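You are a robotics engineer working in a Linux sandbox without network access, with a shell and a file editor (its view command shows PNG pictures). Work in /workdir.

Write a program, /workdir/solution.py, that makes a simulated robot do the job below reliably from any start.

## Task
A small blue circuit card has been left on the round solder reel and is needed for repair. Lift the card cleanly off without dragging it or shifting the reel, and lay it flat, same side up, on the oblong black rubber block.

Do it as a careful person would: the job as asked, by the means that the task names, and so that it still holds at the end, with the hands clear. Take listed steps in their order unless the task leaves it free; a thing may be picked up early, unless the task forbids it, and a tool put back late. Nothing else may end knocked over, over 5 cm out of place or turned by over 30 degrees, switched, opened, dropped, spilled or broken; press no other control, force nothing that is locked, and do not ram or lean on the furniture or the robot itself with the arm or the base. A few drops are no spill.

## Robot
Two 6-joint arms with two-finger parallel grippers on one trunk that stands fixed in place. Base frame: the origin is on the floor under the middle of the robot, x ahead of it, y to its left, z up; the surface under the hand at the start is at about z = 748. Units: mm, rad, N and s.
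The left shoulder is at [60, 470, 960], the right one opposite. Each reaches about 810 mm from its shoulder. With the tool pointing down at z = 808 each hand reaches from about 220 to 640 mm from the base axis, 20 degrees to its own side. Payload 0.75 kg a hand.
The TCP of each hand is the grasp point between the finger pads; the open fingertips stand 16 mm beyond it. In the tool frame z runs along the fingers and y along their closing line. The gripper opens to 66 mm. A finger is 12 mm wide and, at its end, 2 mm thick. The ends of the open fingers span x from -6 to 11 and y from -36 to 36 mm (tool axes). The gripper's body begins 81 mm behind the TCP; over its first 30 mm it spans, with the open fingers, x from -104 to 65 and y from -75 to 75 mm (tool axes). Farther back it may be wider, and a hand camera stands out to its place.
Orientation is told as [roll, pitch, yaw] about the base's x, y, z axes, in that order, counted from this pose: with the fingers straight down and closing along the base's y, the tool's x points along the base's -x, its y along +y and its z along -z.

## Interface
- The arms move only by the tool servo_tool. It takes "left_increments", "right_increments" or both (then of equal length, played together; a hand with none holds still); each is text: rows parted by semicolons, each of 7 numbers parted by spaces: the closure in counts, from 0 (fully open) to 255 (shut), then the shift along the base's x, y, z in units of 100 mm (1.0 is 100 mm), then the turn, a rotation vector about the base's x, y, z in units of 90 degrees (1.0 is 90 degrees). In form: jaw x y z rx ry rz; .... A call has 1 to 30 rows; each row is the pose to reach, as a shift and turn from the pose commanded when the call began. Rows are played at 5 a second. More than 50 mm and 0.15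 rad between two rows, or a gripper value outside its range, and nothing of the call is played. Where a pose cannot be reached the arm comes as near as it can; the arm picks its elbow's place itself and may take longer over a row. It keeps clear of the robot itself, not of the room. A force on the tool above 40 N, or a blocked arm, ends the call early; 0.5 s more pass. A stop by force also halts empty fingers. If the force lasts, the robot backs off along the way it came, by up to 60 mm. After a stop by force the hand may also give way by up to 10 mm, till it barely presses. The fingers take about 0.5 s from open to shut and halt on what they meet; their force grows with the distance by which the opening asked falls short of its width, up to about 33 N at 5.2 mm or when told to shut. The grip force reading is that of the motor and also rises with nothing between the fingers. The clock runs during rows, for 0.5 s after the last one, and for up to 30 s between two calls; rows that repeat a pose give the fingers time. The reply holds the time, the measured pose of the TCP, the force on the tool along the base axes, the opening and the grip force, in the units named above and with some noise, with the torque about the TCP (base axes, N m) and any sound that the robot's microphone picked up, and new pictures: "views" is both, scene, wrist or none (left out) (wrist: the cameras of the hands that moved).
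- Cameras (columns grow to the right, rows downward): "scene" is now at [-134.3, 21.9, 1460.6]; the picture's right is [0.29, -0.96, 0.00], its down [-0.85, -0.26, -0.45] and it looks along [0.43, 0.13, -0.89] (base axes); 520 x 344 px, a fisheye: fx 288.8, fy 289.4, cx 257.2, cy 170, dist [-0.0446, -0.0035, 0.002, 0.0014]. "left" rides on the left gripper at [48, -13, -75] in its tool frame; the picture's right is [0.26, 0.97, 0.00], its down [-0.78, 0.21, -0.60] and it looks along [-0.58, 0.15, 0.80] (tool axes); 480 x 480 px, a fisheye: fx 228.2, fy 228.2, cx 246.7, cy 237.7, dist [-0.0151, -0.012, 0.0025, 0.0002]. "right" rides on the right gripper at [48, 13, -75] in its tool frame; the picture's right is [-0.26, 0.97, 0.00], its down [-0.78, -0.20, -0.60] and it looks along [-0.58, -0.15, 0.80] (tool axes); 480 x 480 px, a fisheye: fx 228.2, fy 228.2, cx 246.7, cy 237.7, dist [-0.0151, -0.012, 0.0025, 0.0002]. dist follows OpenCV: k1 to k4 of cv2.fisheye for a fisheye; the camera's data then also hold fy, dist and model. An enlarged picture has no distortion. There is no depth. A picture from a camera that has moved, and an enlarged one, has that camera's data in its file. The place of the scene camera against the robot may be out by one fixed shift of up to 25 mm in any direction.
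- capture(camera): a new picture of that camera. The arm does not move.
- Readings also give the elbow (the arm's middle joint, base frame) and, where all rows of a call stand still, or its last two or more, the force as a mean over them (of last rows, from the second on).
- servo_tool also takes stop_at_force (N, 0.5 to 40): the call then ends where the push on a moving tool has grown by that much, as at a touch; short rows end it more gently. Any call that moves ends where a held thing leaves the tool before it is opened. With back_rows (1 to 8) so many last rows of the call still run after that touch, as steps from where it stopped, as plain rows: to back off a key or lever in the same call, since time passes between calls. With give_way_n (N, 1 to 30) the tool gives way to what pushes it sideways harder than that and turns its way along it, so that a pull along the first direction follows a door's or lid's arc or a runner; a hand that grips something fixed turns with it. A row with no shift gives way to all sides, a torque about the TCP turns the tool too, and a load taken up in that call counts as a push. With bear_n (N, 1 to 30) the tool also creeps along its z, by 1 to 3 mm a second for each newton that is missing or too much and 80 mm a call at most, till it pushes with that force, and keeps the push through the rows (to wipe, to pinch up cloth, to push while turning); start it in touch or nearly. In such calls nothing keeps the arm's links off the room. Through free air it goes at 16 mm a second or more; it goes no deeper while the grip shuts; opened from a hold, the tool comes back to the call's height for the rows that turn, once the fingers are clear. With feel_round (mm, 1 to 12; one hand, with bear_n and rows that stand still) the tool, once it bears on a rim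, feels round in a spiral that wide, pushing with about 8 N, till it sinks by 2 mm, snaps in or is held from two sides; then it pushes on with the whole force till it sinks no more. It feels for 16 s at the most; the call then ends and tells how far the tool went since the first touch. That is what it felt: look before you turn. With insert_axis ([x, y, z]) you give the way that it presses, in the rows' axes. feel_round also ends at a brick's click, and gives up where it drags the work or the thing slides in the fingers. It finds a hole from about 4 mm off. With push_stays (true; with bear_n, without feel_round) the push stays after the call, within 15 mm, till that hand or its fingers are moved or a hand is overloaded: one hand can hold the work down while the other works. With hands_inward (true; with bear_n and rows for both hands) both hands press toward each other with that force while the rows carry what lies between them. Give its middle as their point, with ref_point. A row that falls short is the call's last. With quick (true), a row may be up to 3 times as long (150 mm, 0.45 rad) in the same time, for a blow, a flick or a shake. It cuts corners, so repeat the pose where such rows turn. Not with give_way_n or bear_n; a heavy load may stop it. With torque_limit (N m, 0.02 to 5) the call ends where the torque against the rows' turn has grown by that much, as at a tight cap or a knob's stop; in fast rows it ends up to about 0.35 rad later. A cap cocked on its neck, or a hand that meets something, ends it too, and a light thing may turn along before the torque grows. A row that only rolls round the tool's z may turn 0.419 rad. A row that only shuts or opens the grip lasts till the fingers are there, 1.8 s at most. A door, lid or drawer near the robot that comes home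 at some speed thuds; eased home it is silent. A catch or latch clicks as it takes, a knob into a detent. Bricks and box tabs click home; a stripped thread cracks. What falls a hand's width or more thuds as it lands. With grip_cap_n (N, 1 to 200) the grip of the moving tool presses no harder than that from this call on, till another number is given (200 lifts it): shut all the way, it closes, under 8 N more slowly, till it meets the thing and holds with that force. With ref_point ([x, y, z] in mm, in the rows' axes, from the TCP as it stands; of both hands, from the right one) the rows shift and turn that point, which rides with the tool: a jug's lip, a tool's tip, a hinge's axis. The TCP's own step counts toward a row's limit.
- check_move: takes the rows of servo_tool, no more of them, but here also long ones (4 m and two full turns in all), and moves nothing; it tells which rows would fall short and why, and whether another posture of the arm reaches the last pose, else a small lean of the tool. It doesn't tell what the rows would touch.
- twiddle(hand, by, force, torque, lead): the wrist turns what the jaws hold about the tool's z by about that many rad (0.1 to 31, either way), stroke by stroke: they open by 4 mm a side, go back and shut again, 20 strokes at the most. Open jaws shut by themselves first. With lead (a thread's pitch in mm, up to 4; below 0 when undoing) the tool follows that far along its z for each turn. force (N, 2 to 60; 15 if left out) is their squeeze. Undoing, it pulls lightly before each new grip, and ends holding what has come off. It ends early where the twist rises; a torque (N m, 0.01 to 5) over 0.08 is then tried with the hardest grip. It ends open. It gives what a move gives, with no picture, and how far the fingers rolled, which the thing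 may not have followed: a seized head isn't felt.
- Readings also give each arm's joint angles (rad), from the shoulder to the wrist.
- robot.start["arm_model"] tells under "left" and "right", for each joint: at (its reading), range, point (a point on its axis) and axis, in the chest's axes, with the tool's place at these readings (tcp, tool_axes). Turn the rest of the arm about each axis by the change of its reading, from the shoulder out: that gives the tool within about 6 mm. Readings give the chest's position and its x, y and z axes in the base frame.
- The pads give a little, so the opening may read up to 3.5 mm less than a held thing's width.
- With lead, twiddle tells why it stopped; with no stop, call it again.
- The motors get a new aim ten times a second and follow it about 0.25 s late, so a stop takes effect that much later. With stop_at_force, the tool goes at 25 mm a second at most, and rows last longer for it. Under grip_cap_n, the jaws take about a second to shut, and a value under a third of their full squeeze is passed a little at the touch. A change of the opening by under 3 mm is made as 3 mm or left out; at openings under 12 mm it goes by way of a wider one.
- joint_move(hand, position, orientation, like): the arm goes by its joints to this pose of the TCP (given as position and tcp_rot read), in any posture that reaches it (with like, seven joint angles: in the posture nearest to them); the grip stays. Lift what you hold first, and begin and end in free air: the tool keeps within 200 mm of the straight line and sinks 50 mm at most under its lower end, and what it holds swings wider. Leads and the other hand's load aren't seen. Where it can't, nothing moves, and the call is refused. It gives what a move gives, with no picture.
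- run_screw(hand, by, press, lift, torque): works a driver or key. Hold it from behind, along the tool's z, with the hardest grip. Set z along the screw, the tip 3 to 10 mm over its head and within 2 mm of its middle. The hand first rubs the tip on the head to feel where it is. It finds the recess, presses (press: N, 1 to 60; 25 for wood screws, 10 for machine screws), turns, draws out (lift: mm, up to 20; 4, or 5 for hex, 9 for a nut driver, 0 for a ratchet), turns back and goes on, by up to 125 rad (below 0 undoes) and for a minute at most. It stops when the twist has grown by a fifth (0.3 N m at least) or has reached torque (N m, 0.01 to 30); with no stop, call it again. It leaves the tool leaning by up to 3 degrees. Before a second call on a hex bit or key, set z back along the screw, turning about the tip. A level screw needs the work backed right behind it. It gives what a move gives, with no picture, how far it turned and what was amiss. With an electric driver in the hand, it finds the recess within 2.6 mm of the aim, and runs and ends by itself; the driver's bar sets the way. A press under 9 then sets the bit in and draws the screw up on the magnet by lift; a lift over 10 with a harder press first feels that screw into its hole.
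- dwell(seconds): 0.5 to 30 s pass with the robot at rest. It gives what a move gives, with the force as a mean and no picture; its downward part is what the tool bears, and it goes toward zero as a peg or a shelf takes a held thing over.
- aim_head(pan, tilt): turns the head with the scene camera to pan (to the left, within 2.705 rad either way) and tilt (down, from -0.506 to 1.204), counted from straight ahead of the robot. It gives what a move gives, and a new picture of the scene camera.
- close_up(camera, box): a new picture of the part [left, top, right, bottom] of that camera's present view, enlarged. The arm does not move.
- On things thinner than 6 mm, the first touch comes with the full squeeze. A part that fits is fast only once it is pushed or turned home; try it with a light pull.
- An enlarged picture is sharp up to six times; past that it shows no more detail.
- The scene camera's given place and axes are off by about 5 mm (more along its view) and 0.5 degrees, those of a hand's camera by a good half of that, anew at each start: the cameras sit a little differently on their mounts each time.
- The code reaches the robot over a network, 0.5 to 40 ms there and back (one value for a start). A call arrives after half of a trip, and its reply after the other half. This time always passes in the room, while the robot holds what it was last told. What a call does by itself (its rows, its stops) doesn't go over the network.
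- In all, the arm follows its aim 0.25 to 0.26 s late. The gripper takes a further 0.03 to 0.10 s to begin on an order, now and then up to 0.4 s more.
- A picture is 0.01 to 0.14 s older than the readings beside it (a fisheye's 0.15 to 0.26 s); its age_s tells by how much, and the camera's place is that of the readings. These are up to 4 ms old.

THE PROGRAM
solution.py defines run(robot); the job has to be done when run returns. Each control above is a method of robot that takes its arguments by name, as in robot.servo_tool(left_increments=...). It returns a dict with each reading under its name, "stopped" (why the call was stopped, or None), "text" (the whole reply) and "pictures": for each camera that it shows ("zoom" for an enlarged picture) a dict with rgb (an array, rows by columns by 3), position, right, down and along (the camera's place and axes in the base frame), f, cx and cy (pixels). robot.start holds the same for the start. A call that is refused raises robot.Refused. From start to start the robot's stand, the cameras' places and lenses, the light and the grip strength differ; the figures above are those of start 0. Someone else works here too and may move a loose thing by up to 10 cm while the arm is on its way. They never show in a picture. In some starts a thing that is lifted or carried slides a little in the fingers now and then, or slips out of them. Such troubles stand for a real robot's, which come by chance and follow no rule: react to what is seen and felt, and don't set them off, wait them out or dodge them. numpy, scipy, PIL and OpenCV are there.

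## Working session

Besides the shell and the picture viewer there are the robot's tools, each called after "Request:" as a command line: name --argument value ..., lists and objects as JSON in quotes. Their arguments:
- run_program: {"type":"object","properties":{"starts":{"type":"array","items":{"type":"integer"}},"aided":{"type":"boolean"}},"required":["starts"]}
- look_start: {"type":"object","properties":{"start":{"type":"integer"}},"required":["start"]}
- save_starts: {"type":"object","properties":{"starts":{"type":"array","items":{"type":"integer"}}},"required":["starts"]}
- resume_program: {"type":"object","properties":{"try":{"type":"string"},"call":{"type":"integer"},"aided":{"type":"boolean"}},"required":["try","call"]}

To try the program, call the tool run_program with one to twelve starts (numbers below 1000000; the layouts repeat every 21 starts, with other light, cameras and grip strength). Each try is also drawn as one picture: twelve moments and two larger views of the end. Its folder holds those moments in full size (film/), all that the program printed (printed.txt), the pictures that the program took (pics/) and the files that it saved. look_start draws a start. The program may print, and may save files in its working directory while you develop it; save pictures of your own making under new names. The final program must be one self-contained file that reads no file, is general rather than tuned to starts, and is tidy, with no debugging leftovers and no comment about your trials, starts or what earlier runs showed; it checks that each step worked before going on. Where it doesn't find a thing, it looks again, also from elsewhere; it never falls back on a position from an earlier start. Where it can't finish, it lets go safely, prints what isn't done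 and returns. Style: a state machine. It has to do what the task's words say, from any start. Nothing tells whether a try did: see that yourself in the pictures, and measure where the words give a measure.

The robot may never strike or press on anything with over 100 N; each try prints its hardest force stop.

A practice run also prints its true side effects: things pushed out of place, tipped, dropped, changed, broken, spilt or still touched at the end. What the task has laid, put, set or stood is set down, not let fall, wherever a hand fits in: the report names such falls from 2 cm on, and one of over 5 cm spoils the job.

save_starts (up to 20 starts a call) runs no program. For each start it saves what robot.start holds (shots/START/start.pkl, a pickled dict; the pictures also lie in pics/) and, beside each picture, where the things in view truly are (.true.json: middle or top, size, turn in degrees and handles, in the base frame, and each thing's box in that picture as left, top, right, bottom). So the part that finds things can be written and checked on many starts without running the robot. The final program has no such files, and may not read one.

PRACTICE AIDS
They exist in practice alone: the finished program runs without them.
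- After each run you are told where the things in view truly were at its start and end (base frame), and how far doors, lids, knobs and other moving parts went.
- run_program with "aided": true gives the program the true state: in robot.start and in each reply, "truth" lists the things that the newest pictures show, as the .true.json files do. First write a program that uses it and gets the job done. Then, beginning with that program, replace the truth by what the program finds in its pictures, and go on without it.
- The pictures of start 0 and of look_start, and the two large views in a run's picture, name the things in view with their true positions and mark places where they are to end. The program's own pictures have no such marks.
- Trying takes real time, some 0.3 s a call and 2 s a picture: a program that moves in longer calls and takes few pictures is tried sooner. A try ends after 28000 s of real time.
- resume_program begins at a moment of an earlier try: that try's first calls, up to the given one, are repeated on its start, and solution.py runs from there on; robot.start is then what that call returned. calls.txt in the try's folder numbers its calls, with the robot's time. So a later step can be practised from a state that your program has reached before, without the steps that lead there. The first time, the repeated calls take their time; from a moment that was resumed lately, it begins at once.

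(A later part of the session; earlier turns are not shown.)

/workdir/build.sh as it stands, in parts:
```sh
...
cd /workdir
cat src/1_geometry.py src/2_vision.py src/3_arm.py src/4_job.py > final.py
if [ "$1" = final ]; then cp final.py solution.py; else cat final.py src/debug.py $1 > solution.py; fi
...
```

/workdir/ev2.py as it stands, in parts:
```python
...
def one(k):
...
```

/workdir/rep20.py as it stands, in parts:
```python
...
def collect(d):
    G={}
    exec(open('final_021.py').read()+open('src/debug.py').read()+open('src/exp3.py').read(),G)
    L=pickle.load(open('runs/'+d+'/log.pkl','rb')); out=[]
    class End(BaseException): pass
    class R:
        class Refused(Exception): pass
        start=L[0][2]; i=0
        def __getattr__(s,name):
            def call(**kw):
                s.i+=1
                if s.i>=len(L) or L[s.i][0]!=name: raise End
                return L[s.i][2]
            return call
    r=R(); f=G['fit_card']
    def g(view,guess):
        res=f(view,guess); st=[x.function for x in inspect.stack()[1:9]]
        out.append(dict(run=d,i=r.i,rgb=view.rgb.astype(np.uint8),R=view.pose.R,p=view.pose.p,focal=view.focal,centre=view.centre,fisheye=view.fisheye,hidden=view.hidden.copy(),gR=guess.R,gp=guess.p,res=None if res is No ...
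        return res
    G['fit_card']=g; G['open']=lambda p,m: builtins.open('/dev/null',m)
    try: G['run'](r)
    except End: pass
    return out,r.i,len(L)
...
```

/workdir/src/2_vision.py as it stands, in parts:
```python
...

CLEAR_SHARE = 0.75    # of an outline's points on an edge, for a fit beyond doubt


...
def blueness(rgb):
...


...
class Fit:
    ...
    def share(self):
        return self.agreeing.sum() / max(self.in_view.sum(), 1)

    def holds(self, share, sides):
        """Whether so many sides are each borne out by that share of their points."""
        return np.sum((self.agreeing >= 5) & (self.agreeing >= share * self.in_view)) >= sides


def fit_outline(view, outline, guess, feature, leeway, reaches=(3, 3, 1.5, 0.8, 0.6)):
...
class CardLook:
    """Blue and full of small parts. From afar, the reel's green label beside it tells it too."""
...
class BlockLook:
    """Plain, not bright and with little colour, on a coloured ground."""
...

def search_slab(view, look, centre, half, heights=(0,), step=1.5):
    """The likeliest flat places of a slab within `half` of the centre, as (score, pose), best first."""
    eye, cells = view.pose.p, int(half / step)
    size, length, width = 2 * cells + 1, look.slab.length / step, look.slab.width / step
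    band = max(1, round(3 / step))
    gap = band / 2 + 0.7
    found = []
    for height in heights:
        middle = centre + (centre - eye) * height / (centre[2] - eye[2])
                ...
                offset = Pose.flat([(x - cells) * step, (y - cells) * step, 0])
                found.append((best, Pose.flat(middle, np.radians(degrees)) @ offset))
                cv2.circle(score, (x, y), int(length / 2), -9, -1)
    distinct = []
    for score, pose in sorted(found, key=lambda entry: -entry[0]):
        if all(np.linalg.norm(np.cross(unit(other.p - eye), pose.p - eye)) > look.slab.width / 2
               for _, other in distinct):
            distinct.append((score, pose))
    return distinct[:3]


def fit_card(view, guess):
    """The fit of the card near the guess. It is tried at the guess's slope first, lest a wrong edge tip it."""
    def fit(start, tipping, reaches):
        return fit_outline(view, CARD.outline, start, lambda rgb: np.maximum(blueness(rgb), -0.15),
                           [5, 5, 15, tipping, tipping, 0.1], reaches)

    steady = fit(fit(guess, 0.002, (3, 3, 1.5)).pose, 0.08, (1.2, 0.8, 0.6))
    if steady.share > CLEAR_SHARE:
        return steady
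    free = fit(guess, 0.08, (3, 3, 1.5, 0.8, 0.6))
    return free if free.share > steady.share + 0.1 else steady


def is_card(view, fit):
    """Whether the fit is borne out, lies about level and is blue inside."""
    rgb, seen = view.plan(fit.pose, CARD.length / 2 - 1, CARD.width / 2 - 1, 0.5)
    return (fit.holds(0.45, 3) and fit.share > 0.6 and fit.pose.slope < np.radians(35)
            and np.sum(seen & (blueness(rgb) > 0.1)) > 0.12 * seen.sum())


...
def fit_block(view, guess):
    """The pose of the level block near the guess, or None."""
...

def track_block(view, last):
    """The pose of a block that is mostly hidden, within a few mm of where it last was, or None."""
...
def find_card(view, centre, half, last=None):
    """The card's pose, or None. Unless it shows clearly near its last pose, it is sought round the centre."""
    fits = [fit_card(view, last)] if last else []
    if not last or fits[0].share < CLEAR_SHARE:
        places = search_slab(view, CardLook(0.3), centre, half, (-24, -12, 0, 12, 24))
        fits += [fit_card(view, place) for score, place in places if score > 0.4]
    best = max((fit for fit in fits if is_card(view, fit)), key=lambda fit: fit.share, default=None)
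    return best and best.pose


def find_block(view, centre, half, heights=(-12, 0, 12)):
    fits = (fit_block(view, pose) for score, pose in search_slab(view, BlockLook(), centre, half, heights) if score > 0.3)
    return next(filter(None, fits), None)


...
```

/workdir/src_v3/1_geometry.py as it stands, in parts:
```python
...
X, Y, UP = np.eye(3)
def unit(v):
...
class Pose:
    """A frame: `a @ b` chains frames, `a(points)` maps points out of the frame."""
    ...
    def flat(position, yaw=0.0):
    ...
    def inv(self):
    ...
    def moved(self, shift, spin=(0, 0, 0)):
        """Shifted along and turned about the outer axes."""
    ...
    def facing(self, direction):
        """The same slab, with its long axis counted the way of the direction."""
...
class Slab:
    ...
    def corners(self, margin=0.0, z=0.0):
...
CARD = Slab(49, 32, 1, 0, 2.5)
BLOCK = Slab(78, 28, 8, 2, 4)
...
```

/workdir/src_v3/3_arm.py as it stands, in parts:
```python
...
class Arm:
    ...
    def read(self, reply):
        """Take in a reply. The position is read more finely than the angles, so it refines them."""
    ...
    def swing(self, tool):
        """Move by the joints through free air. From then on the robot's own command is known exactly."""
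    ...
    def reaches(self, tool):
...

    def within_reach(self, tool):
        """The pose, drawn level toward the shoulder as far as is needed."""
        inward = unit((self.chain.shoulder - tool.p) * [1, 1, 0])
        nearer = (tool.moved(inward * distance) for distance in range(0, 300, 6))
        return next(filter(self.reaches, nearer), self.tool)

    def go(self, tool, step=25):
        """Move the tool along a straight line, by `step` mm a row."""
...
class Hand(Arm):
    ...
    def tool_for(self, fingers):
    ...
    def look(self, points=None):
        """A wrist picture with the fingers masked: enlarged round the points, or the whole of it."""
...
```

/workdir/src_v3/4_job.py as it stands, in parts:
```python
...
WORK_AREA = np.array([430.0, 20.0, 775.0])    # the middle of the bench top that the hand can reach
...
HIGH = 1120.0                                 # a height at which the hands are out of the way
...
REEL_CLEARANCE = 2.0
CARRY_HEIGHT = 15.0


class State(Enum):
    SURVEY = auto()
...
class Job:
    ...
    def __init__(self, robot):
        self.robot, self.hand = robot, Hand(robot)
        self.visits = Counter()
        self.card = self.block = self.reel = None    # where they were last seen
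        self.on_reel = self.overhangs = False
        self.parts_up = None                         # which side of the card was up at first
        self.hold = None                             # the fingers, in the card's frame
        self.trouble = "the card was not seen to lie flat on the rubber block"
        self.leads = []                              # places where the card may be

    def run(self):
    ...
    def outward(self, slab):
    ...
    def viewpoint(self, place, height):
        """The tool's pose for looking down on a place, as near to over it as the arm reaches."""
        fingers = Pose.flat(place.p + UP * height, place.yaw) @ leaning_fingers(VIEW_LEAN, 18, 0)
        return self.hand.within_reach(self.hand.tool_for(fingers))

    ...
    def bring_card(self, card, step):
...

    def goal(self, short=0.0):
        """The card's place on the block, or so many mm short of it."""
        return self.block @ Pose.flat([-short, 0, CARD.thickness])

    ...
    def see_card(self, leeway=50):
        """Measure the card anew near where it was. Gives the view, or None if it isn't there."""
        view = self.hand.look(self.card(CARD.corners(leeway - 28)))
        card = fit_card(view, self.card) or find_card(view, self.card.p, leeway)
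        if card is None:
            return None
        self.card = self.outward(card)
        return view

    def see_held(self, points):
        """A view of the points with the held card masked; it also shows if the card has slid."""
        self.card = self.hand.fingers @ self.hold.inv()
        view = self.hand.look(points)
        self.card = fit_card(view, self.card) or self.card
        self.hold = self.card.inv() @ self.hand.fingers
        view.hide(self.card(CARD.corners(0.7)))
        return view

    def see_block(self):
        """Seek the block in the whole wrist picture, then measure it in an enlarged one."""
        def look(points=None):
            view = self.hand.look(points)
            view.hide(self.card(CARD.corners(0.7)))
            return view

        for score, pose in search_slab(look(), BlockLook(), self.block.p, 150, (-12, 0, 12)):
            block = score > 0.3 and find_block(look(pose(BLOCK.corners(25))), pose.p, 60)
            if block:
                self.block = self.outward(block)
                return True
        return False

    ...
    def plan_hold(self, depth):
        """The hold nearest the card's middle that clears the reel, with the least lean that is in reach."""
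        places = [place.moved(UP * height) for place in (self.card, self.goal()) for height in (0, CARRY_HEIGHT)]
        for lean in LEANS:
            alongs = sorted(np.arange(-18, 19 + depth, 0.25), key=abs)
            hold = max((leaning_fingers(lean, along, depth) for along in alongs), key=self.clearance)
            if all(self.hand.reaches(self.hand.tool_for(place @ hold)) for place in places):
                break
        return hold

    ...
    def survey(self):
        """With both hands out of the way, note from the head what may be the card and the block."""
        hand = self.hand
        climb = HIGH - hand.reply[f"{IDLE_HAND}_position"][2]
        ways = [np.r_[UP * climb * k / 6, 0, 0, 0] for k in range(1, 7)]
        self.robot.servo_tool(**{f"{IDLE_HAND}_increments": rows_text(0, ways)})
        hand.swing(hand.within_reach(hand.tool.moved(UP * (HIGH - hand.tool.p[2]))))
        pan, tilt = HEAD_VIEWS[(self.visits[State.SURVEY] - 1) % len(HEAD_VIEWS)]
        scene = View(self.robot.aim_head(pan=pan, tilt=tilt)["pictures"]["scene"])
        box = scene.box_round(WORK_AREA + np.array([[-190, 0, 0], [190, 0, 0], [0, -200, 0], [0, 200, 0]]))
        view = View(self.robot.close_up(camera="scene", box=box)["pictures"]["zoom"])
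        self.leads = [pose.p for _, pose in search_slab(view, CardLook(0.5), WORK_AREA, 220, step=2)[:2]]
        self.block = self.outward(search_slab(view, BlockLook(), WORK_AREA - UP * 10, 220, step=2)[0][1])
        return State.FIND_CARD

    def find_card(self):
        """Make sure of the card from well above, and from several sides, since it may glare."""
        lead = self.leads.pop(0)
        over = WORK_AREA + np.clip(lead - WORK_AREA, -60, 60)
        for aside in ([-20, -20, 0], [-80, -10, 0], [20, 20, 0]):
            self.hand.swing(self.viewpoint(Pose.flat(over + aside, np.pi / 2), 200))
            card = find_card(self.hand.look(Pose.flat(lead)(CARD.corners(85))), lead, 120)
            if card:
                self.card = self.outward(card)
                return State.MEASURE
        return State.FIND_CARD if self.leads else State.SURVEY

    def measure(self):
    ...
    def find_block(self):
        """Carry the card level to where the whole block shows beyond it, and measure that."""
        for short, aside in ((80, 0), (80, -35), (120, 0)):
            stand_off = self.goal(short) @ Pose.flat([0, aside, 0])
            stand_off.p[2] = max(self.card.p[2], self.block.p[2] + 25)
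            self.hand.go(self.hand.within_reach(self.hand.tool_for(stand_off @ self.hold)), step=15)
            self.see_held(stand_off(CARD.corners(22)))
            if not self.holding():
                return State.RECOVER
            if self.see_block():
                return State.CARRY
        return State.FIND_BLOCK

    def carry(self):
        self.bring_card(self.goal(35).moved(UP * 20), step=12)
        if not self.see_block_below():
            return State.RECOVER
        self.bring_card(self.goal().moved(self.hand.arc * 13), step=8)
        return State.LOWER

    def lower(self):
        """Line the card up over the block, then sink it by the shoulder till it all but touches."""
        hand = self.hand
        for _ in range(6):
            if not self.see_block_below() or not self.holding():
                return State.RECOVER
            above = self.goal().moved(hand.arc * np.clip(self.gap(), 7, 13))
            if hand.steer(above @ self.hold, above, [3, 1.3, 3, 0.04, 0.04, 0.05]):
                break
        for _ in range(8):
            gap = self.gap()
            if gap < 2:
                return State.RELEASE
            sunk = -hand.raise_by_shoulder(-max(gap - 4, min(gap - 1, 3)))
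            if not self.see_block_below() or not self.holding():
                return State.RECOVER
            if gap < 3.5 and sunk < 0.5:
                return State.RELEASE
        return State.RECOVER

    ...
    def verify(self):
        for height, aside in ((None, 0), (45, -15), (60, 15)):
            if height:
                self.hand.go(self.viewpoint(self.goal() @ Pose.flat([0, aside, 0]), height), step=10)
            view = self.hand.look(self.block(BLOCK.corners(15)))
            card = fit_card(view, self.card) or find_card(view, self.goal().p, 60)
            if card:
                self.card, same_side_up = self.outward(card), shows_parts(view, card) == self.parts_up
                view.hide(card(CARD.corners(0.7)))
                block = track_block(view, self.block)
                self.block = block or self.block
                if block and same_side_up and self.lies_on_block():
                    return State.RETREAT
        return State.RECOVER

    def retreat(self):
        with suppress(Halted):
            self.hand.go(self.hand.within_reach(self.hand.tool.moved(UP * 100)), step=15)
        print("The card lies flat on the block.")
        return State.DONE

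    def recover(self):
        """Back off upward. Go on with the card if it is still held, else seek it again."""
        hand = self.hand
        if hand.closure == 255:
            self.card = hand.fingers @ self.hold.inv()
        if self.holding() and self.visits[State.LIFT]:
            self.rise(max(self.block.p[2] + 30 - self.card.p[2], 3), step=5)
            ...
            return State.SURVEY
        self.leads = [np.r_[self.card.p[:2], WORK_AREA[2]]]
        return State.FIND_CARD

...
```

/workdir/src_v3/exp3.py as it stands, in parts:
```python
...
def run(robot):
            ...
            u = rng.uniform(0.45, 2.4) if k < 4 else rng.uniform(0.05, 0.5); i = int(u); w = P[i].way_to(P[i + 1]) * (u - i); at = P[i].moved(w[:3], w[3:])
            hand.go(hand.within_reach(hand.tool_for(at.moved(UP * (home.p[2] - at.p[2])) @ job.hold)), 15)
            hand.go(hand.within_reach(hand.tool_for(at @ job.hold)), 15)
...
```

```bash
cd /workdir && python3 - <<'E'
def sub(p,*pairs):
    s=open(p).read()
    for a,b in pairs:
        assert s.count(a)==1,(p,a,s.count(a)); s=s.replace(a,b)
    open(p,'w').write(s)
sub('src/2_vision.py',
('CLEAR_SHARE = 0.75    # of an outline\'s points on an edge, for a fit beyond doubt\n','CLEAR_FIT, FAIR_FIT = 0.72, 0.58    # merits of a fit that is beyond doubt, and of one that will do\n'),
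('''        return self.agreeing.sum() / max(self.in_view.sum(), 1)
''','''        return self.agreeing.sum() / max(self.in_view.sum(), 1)

    @property
    def merit(self):
        """The share of points that agree, less something for slope: things mostly lie level."""
        return self.share - 0.4 * self.pose.slope
'''),
('''    if steady.share > CLEAR_SHARE:
        return steady
    free = fit(guess, 0.08, (3, 3, 1.5, 0.8, 0.6))
    return free if free.share > steady.share + 0.1 else steady
''','''    if steady.merit > CLEAR_FIT:
        return steady
    return max(steady, fit(guess, 0.08, (3, 3, 1.5, 0.8, 0.6)), key=lambda each: each.merit)
'''),
('''    """Whether the fit is borne out, lies about level and is blue inside."""''','''    """Whether the fit is borne out and blue inside."""'''),
('''    return (fit.holds(0.45, 3) and fit.share > 0.6 and fit.pose.slope < np.radians(35)
            and np.sum(seen & (blueness(rgb) > 0.1)) > 0.12 * seen.sum())''','''    return fit.holds(0.45, 3) and fit.merit > FAIR_FIT and np.sum(seen & (blueness(rgb) > 0.08)) > 0.1 * seen.sum()'''),
('fits[0].share < CLEAR_SHARE','fits[0].merit < CLEAR_FIT'),
('key=lambda fit: fit.share, default=None)','key=lambda fit: fit.merit, default=None)'),
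('def search_slab(view, look, centre, half, heights=(0,), step=1.5):','def search_slab(view, look, centre, half, heights=(0,), step=1.5, count=3):'),
('    return distinct[:3]','    return distinct[:count]'),
('''def find_block(view, centre, half, heights=(-12, 0, 12)):
    fits = (fit_block(view, pose) for score, pose in search_slab(view, BlockLook(), centre, half, heights) if score > 0.3)
    return next(filter(None, fits), None)
''','''def spot_card(view, centre, half):
    """Where the card may be in a wide view, the likeliest place first."""
    places = search_slab(view, CardLook(0.5), centre, half, step=2, count=8)
    return [place.p for _, place in sorted(places, key=lambda entry: -entry[0] - fit_card(view, entry[1]).merit)]


def spot_block(view, centre, half):
    """Where the block may be, the likeliest place first."""
    return [place for score, place in search_slab(view, BlockLook(), centre, half, (-12, 0, 12)) if score > 0.3]


def find_block(view, centre, half):
    return next(filter(None, (fit_block(view, place) for place in spot_block(view, centre, half))), None)
'''))
sub('src/3_arm.py',
('''    def within_reach(self, tool):
        """The pose, drawn level toward the shoulder as far as is needed."""
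        inward = unit((self.chain.shoulder - tool.p) * [1, 1, 0])
        nearer = (tool.moved(inward * distance) for distance in range(0, 300, 6))
        return next(filter(self.reaches, nearer), self.tool)
''','''    def drawn_in(self, tool, distance):
        return tool.moved(unit((self.chain.shoulder - tool.p) * [1, 1, 0]) * distance)

    def within_reach(self, tool, farthest):
        """The pose, drawn level toward the shoulder as far as is needed; failing that, the present one."""
        return next(filter(self.reaches, (self.drawn_in(tool, way) for way in range(0, farthest, 6))), self.tool)
'''))
sub('src/4_job.py',
('''        self.leads = []                              # places where the card may be
''','''        self.lead = None                             # where to seek the card
'''),
('''        self.hold = None                             # the fingers, in the card's frame
''','''        self.hold = None                             # the fingers, in the card's frame
        self.off_centre = 0                          # how far short of the block's middle the card is to lie
'''),
('return self.hand.within_reach(self.hand.tool_for(fingers))','return self.hand.within_reach(self.hand.tool_for(fingers), height + 30)'),
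('''    def goal(self, short=0.0):
        """The card's place on the block, or so many mm short of it."""
''','''    def goal(self, short=0.0):
        """The card's pose on the middle of the block, or so many mm short of it."""
'''),
('''        card = fit_card(view, self.card) or find_card(view, self.card.p, leeway)
        if card is None:
            return None
        self.card = self.outward(card)
        return view
''','''        card = find_card(view, self.card.p, leeway, last=self.card)
        if card is None:
            return None
        self.card = self.outward(card)
        return view

    def see_card_from_afar(self, place):
        card = find_card(self.hand.look(Pose.flat(place)(CARD.corners(85))), place, 120)
        if card:
            self.card = self.outward(card)
        return card is not None
'''),
('''        self.card = self.hand.fingers @ self.hold.inv()
        view = self.hand.look(points)
        self.card = fit_card(view, self.card) or self.card
''','''        view, felt = self.hand.look(points), self.hand.fingers @ self.hold.inv()
        self.card = (find_card(view, felt.p, 40, last=felt) or felt).facing(felt.R[:, 0])
'''),
('''        for score, pose in search_slab(look(), BlockLook(), self.block.p, 150, (-12, 0, 12)):
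            block = score > 0.3 and find_block(look(pose(BLOCK.corners(25))), pose.p, 60)
''','''        for place in spot_block(look(), self.block.p, 150):
            block = find_block(look(place(BLOCK.corners(25))), place.p, 60)
'''),
('''        card = self.hand.fingers @ self.hold.inv()
        block = track_block(self.see_held(np.vstack([self.block(BLOCK.corners(12)), card(CARD.corners(8))])), self.block)
''','''        both = np.vstack([self.block(BLOCK.corners(12)), (self.hand.fingers @ self.hold.inv())(CARD.corners(8))])
        block = track_block(self.see_held(both), self.block)
'''),
('''        places = [place.moved(UP * height) for place in (self.card, self.goal()) for height in (0, CARRY_HEIGHT)]
''','''        ends = (self.card, self.hand.drawn_in(self.goal(), -REACH_TO_SPARE))
        places = [end.moved(UP * height) for end in ends for height in (0, CARRY_HEIGHT)]
'''),
('''CARRY_HEIGHT = 15.0
''','''CARRY_HEIGHT = 15.0
REACH_TO_SPARE = 10.0                         # since the block's place is known only roughly before the grip
MOST_OFF_CENTRE = 6
'''),
('hand.swing(hand.within_reach(hand.tool.moved(UP * (HIGH - hand.tool.p[2]))))','hand.swing(hand.within_reach(hand.tool.moved(UP * (HIGH - hand.tool.p[2])), 300))'),
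('''        self.leads = [pose.p for _, pose in search_slab(view, CardLook(0.5), WORK_AREA, 220, step=2)[:2]]
''','''        self.lead = spot_card(view, WORK_AREA, 220)[0]
'''),
('''        lead = self.leads.pop(0)
        over = WORK_AREA + np.clip(lead - WORK_AREA, -60, 60)
        for aside in ([-20, -20, 0], [-80, -10, 0], [20, 20, 0]):
            self.hand.swing(self.viewpoint(Pose.flat(over + aside, np.pi / 2), 200))
            card = find_card(self.hand.look(Pose.flat(lead)(CARD.corners(85))), lead, 120)
            if card:
                self.card = self.outward(card)
                return State.MEASURE
        return State.FIND_CARD if self.leads else State.SURVEY
''','''        over = WORK_AREA + np.clip(self.lead - WORK_AREA, -60, 60)
        for aside in ([-20, -20, 0], [-80, -10, 0], [20, 20, 0]):
            self.hand.swing(self.viewpoint(Pose.flat(over + aside, np.pi / 2), 200))
            if (self.see_card_from_afar(self.lead)
                    or any(map(self.see_card_from_afar, spot_card(self.hand.look(), WORK_AREA, 220)[:2]))):
                return State.MEASURE
        return State.SURVEY
'''),
('self.hand.go(self.hand.within_reach(self.hand.tool_for(stand_off @ self.hold)), step=15)','self.hand.go(self.hand.within_reach(self.hand.tool_for(stand_off @ self.hold), 60), step=15)'),
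('''        self.bring_card(self.goal().moved(self.hand.arc * 13), step=8)
        return State.LOWER
''','''        self.off_centre = next((short for short in range(MOST_OFF_CENTRE)
                                if self.hand.reaches(self.hand.tool_for(self.goal(short) @ self.hold))),
                               MOST_OFF_CENTRE)
        self.bring_card(self.goal(self.off_centre).moved(self.hand.arc * 13), step=8)
        return State.LOWER
'''),
('above = self.goal().moved(hand.arc','above = self.goal(self.off_centre).moved(hand.arc'),
('card = fit_card(view, self.card) or find_card(view, self.goal().p, 60)','card = find_card(view, self.goal().p, 60, last=self.card)'),
('self.hand.go(self.hand.within_reach(self.hand.tool.moved(UP * 100)), step=15)','self.hand.go(self.hand.within_reach(self.hand.tool.moved(UP * 100), 150), step=15)'),
('self.leads = [np.r_[self.card.p[:2], WORK_AREA[2]]]','self.lead = np.r_[self.card.p[:2], WORK_AREA[2]]'),
)
s=open('src/exp3.py').read().replace("@ job.hold)), 15)","@ job.hold), 60), 15)"); open('src/exp3.py','w').write(s)
E
./build.sh; time python3 ev2.py; cut -c1-210 runs/021_start47/trace.txt | grep -v "nudge\|level" | sed -n '22,75p'
```

```text
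1168 solution.py
19 021_start41 12 far ncc 0.04 -> -1.00 slope 52 - None share None t1.2
20 021_start41 14 near ncc -0.18 -> -1.00 slope 53 - None share None t0.4
98 021_start44 37 held ncc 0.53 -> 0.65 slope 3 0 None share 0.92 t0.0
140 021_start46 56 near ncc 0.12 -> 0.62 slope 5 1 None share 0.99 t0.4
141 021_start46 58 near ncc -0.01 -> 0.60 slope 5 1 None share 0.99 t0.4
142 021_start46 60 near ncc 0.02 -> 0.60 slope 17 2 None share 0.99 t0.4
143 021_start46 62 near ncc 0.02 -> 0.59 slope 21 2 None share 0.99 t0.4
144 021_start46 64 near ncc 0.10 -> -1.00 slope 16 - None share None t0.4
146 021_start46 71 near ncc 0.09 -> 0.61 slope 13 1 None share 1.0 t0.4
147 021_start46 73 near ncc 0.03 -> 0.60 slope 19 2 None share 1.0 t0.4
149 021_start46 82 near ncc 0.10 -> 0.61 slope 13 1 None share 1.0 t0.4
150 021_start46 84 near ncc 0.02 -> 0.59 slope 20 2 None share 1.0 t0.4
152 021_start46 93 near ncc 0.09 -> 0.63 slope 14 1 None share 1.0 t0.4
153 021_start46 95 near ncc 0.01 -> 0.58 slope 21 1 None share 1.0 t0.4
154 021_start46 97 near ncc -0.01 -> 0.52 slope 24 2 None share 1.0 t0.4
156 021_start46 106 near ncc 0.09 -> 0.61 slope 12 1 None share 1.0 t0.4
157 021_start46 108 near ncc 0.02 -> 0.59 slope 20 2 None share 1.0 t0.4
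159 021_start46 117 near ncc 0.10 -> 0.62 slope 13 1 None share 0.99 t0.4
198 021_start47 63 near ncc -0.02 -> 0.80 slope 28 3 None share 0.8 t0.0
199 021_start47 65 near ncc 0.01 -> 0.04 slope 27 10 None share 0.64 t0.4
200 021_start47 67 near ncc 0.15 -> 0.23 slope 20 8 None share 0.71 t0.4
228 021_start48 37 held ncc 0.56 -> 0.67 slope 3 0 None share 0.9 t0.0
229 021_start48 39 held ncc 0.84 -> 0.69 slope 2 2 None share 0.91 t0.0
294 020_start0 8 far ncc -0.02 -> -1.00 slope 19 - 0 share None t1.1
433 020_start1 144 far ncc 0.38 -> 0.74 slope 17 2 0 share 0.8 t1.0
435 020_start1 148 near ncc 0.47 -> 0.87 slope 10 0 0 share 0.81 t0.0
437 020_start1 152 near ncc 0.89 -> 0.33 slope 1 12 0 share 0.85 t0.0
438 020_start1 156 near ncc 0.30 -> 0.58 slope 12 0 0 share 0.84 t0.0
441 020_start1 162 near ncc 0.34 -> 0.58 slope 11 0 0 share 0.88 t0.0
444 020_start1 168 near ncc 0.36 -> 0.61 slope 11 0 0 share 0.84 t0.0
447 020_start1 174 near ncc 0.39 -> 0.67 slope 10 0 0 share 0.86 t0.0
565 020_start3 167 held ncc 0.23 -> 0.42 slope 12 0 1 share 0.81 t0.0
567 020_start3 176 near ncc 0.17 -> 0.15 slope 24 2 178 share 0.99 t0.4
732 020_start6 257 near ncc 0.65 -> 0.75 slope 7 1 0 share 0.76 t0.4
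740 020_start6 281 near ncc 0.63 -> 0.73 slope 7 2 0 share 0.82 t0.0
[[0.001, 0.007], [0.035, 0.134]] 0.1721966437551839
   26 t=28.8 jaws 36 moved [-0.1 -0.8 -0.7] dq [ 0 -1  3 -2 -2  5] op 36.0 
   27 t=30.1 jaws 0 moved [ 0.3 -0.2  0.1] dq [ 0  0 -1 -4  1  1] op 31.4 
  -> LIFT card [426.8  -8.9 790.6] y86.9 s0.1 block [333.6  84.2 770.2] y98.4 s0.1 q [0.85, 0.85, 1.15, 0.25, 0.83, 2.34] op 31.4 9.0 | 
     cornerB in card [19.0 -0.1 -6.2] lean 18.7 yaxis [-0.9  1.1] card in block [-105.7  -78.7   20.3]
LIFT
   29 t=32.5 want [ 1.7  1.9 10.0] got [1.7 1.5 9.5] dq [  0 -17   0   0   0   0] err [ 0  1 -4  1  4  1] sag [  0 -29  -4   1  -3   1] op 31.4
   30 t=34.7 want [-1.7 -1.5  5.5] got [-1.4 -2.6  4.0] dq [  0  -7 -11  -6  35  11] err [ 0 -1 -3  5  3 -3] sag [  0 -29  -5   2  -2   0] op 31.4
  -> FIND_BLOCK card [426.9  -9.9 804.2] y87.0 s1.7 block [333.6  84.2 770.2] y98.4 s0.1 q [0.85, 0.83, 1.15, 0.24, 0.86, 2.35] op 31.4 8.9 | 
     cornerB in card [19.0 -0.1 -6.3] lean 19.0 yaxis [-1.0 -0.1] card in block [-106.7  -78.6   34.0]
FIND_BLOCK
   STOPPED servo_tool stopped in row 9 (right hand): the held thing left the tool; the commanded pose is now the measured one
RECOVER
   33 t=38.7 jaws 42 moved [-1.0 -1.0  0.1] dq [ 0 -1 -1  0  9 -2] op 41.8 
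   34 t=41.5 want [ 0.0 -0.0 40.0] got [ 0.7  1.3 49.6] dq [  0 -63 -29 -25  88  38] err [-1 16  2  2 -4  1] sag [  0 -18  -4   3  -3   0] op 41.8
   35 t=42.6 jaws 66 moved [0.1 0.1 0.3] dq [0 0 0 0 0 0] op 65.8 
  -> FIND_CARD card [345.3   5.2 805.6] y98.4 s0.4 block [333.6  84.2 770.2] y98.4 s0.1 q [0.96, 0.64, 1.32, 0.3, 0.9, 2.24] op 65.8 0.1 | 
FIND_CARD
   36 t=43.6 swing [350.8  -3.8 985.9] sag [ -1 -24  -4   4  -3  -1]
  -> MEASURE card [364.6  11.0 778.1] y97.8 s4.4 block [333.6  84.2 770.2] y98.4 s0.1 q [0.92, 0.42, 1.31, 0.31, 1.04, 2.38] op 65.8 0.0 | 
MEASURE
   38 t=47.2 want [ 13.3  25.7 -93.6] got [ 14.7  26.4 -96.5] dq [  -9  209  -31   97 -124 -239] err [ 1 -8  4 -1  4 -2] sag [  0 -29  -3   3  -1  -2] op 65.8
   40 t=49.8 want [  1.2  -0.0 -59.7] got [  1.5  -0.7 -60.6] dq [  -2   89   52   54 -127  -84] err [ 1 -3  3  5 -5  0] sag [  0 -31  -2   5  -3  -2] op 65.8
  -> APPROACH card [367.6  11.4 769.8] y97.4 s2.1 block [335.1  83.2 767.5] y98.2 s0.0 q [0.91, 0.73, 1.32, 0.45, 0.79, 2.06] op 65.8 0.0 | 
APPROACH
   44 t=53.0 jaws 42 moved [-0.3  0.7 -0.2] dq [ 1  0  1  2 -4  2] op 42.0 
   45 t=55.4 want [  2.3 -16.9 -20.8] got [  1.7 -17.9 -20.9] dq [   7   11   29 -118  -13   71] err [ 1  3 -6 -2  1  3] sag [  0 -29  -3   4  -3  -1] op 42.0
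   47 t=57.8 want [  0.0   1.6 -14.8] got [  0.6   0.7 -14.7] dq [ -1  33  -7  19 -20 -17] err [ 1  3 -6  0  6  1] sag [  1 -27  -5   4  -1  -1] op 42.0
   50 t=60.5 want [-0.5 -0.9 -9.9] got [ -1.4  -0.5 -10.7] dq [  0   0  48  36 -80 -27] err [-1 -1 -3 -6  4  2] sag [  0 -27  -6   3   0   0] op 42.0
  -> GRIP card [367.5  12.0 769.4] y97.3 s1.5 block [335.1  83.2 767.5] y98.2 s0.0 q [0.91, 0.77, 1.4, 0.4, 0.67, 2.09] op 42.0 0.0 | 
     cornerB in card [-0.3  1.2 -2.9] lean 20.2 yaxis [-1.3  1.3] card in block [-75.2 -21.9   2.0]
GRIP
   52 t=61.7 jaws 36 moved [-0.3 -0.4  0.1] dq [0 0 0 0 3 0] op 36.0 
   53 t=63.1 jaws 0 moved [ 0.3 -0.6  0.2] dq [-1  0 -2 -5  5  0] op 31.4 
  -> LIFT card [365.9  11.8 769.6] y97.1 s1.4 block [335.1  83.2 767.5] y98.2 s0.0 q [0.91, 0.77, 1.4, 0.4, 0.67, 2.09] op 31.4 8.6 | 
     cornerB in card [-1.3 -0.1 -2.9] lean 19.9 yaxis [-0.8  1.4] card in block [-75.1 -20.3   2.2]
LIFT
   55 t=65.5 want [ 1.9  2.4 10.0] got [ 1.7  2.3 10.5] dq [  0 -18   0   0   0   0] err [ 0  1  1  2 -4  0] sag [  0 -27  -6   3  -1   0] op 31.4
   STOPPED servo_tool stopped in row 6 (right hand): the held thing left the tool; the commanded pose is now the measured one
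RECOVER
   57 t=68.8 jaws 42 moved [-0.9 -0.5 -0.1] dq [-1  1 -2  2  9  0] op 41.6 
   58 t=71.6 want [-0.0  0.0 40.0] got [ 0.4  2.2 49.0] dq [  0 -67 -26 -33  86  46] err [-1 15  1 -4  0  6] sag [  0 -17  -5   2  -1   2] op 41.6
   59 t=72.7 jaws 66 moved [0.1 0.0 0.1] dq [ 0  0 -1  0  1  7] op 65.6 
  -> FIND_CARD card [367.0  12.8 798.4] y97.0 s1.7 block [335.1  83.2 767.5] y98.2 s0.0 q [0.91, 0.63, 1.37, 0.34, 0.82, 2.17] op 65.6 0.0 | 
FIND_CARD
   60 t=73.7 swing [351.5   2.9 985.7] sag [  0 -24  -5   3  -1   0]
  -> MEASURE card [371.6  16.3 778.2] y87.4 s0.9 block [335.1  83.2 767.5] y98.2 s0.0 q [0.93, 0.44, 1.27, 0.3, 1.06, 2.4] op 65.6 0.0 | 
MEASURE
   62 t=77.2 want [ 21.7  24.2 -93.0] got [ 21.4  23.9 -95.6] dq [   0  184    9   28 -206  -28] err [ 0 -2 -4  0  5 -3] sag [ -1 -25  -6   3   0  -1] op 65.6
   64 t=79.5 want [  2.1   3.0 -28.1] got [  1.9   2.6 -29.8] dq [ -1  50   9  22 -55 -37] err [ 0 -4  3  2 -4 -6] sag [ -1 -28  -5   4  -1  -3] op 65.6
   66 t=81.8 want [ 10.8   0.4 -12.4] got [ 10.8   0.5 -11.7] dq [-16  38 -24  15 -15 -31] err [ 0 -1  5  3 -7 -1] sag [ -1 -29  -4   5  -3  -3] op 65.6
   68 t=84.3 want [-22.1   1.8  17.0] got [-22.8   2.0  17.2] dq [ 40 -69  67 -31 -20  80] err [ 0  2 -3 -5  3  6] sag [ -1 -27  -5   3  -2  -1] op 65.6
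  -> APPROACH card [374.4  17.3 770.1] y87.0 s4.0 block [333.6  84.1 768.3] y98.6 s0.0 q [0.95, 0.65, 1.33, 0.33, 0.77, 2.39] op 65.6 0.0 | 
APPROACH
   72 t=87.7 jaws 42 moved [0.4 0.3 0.7] dq [ 0  0 -2 -2  0  0] op 41.6 
real	1m24.663s
user	2m42.538s
sys	0m2.733s
```

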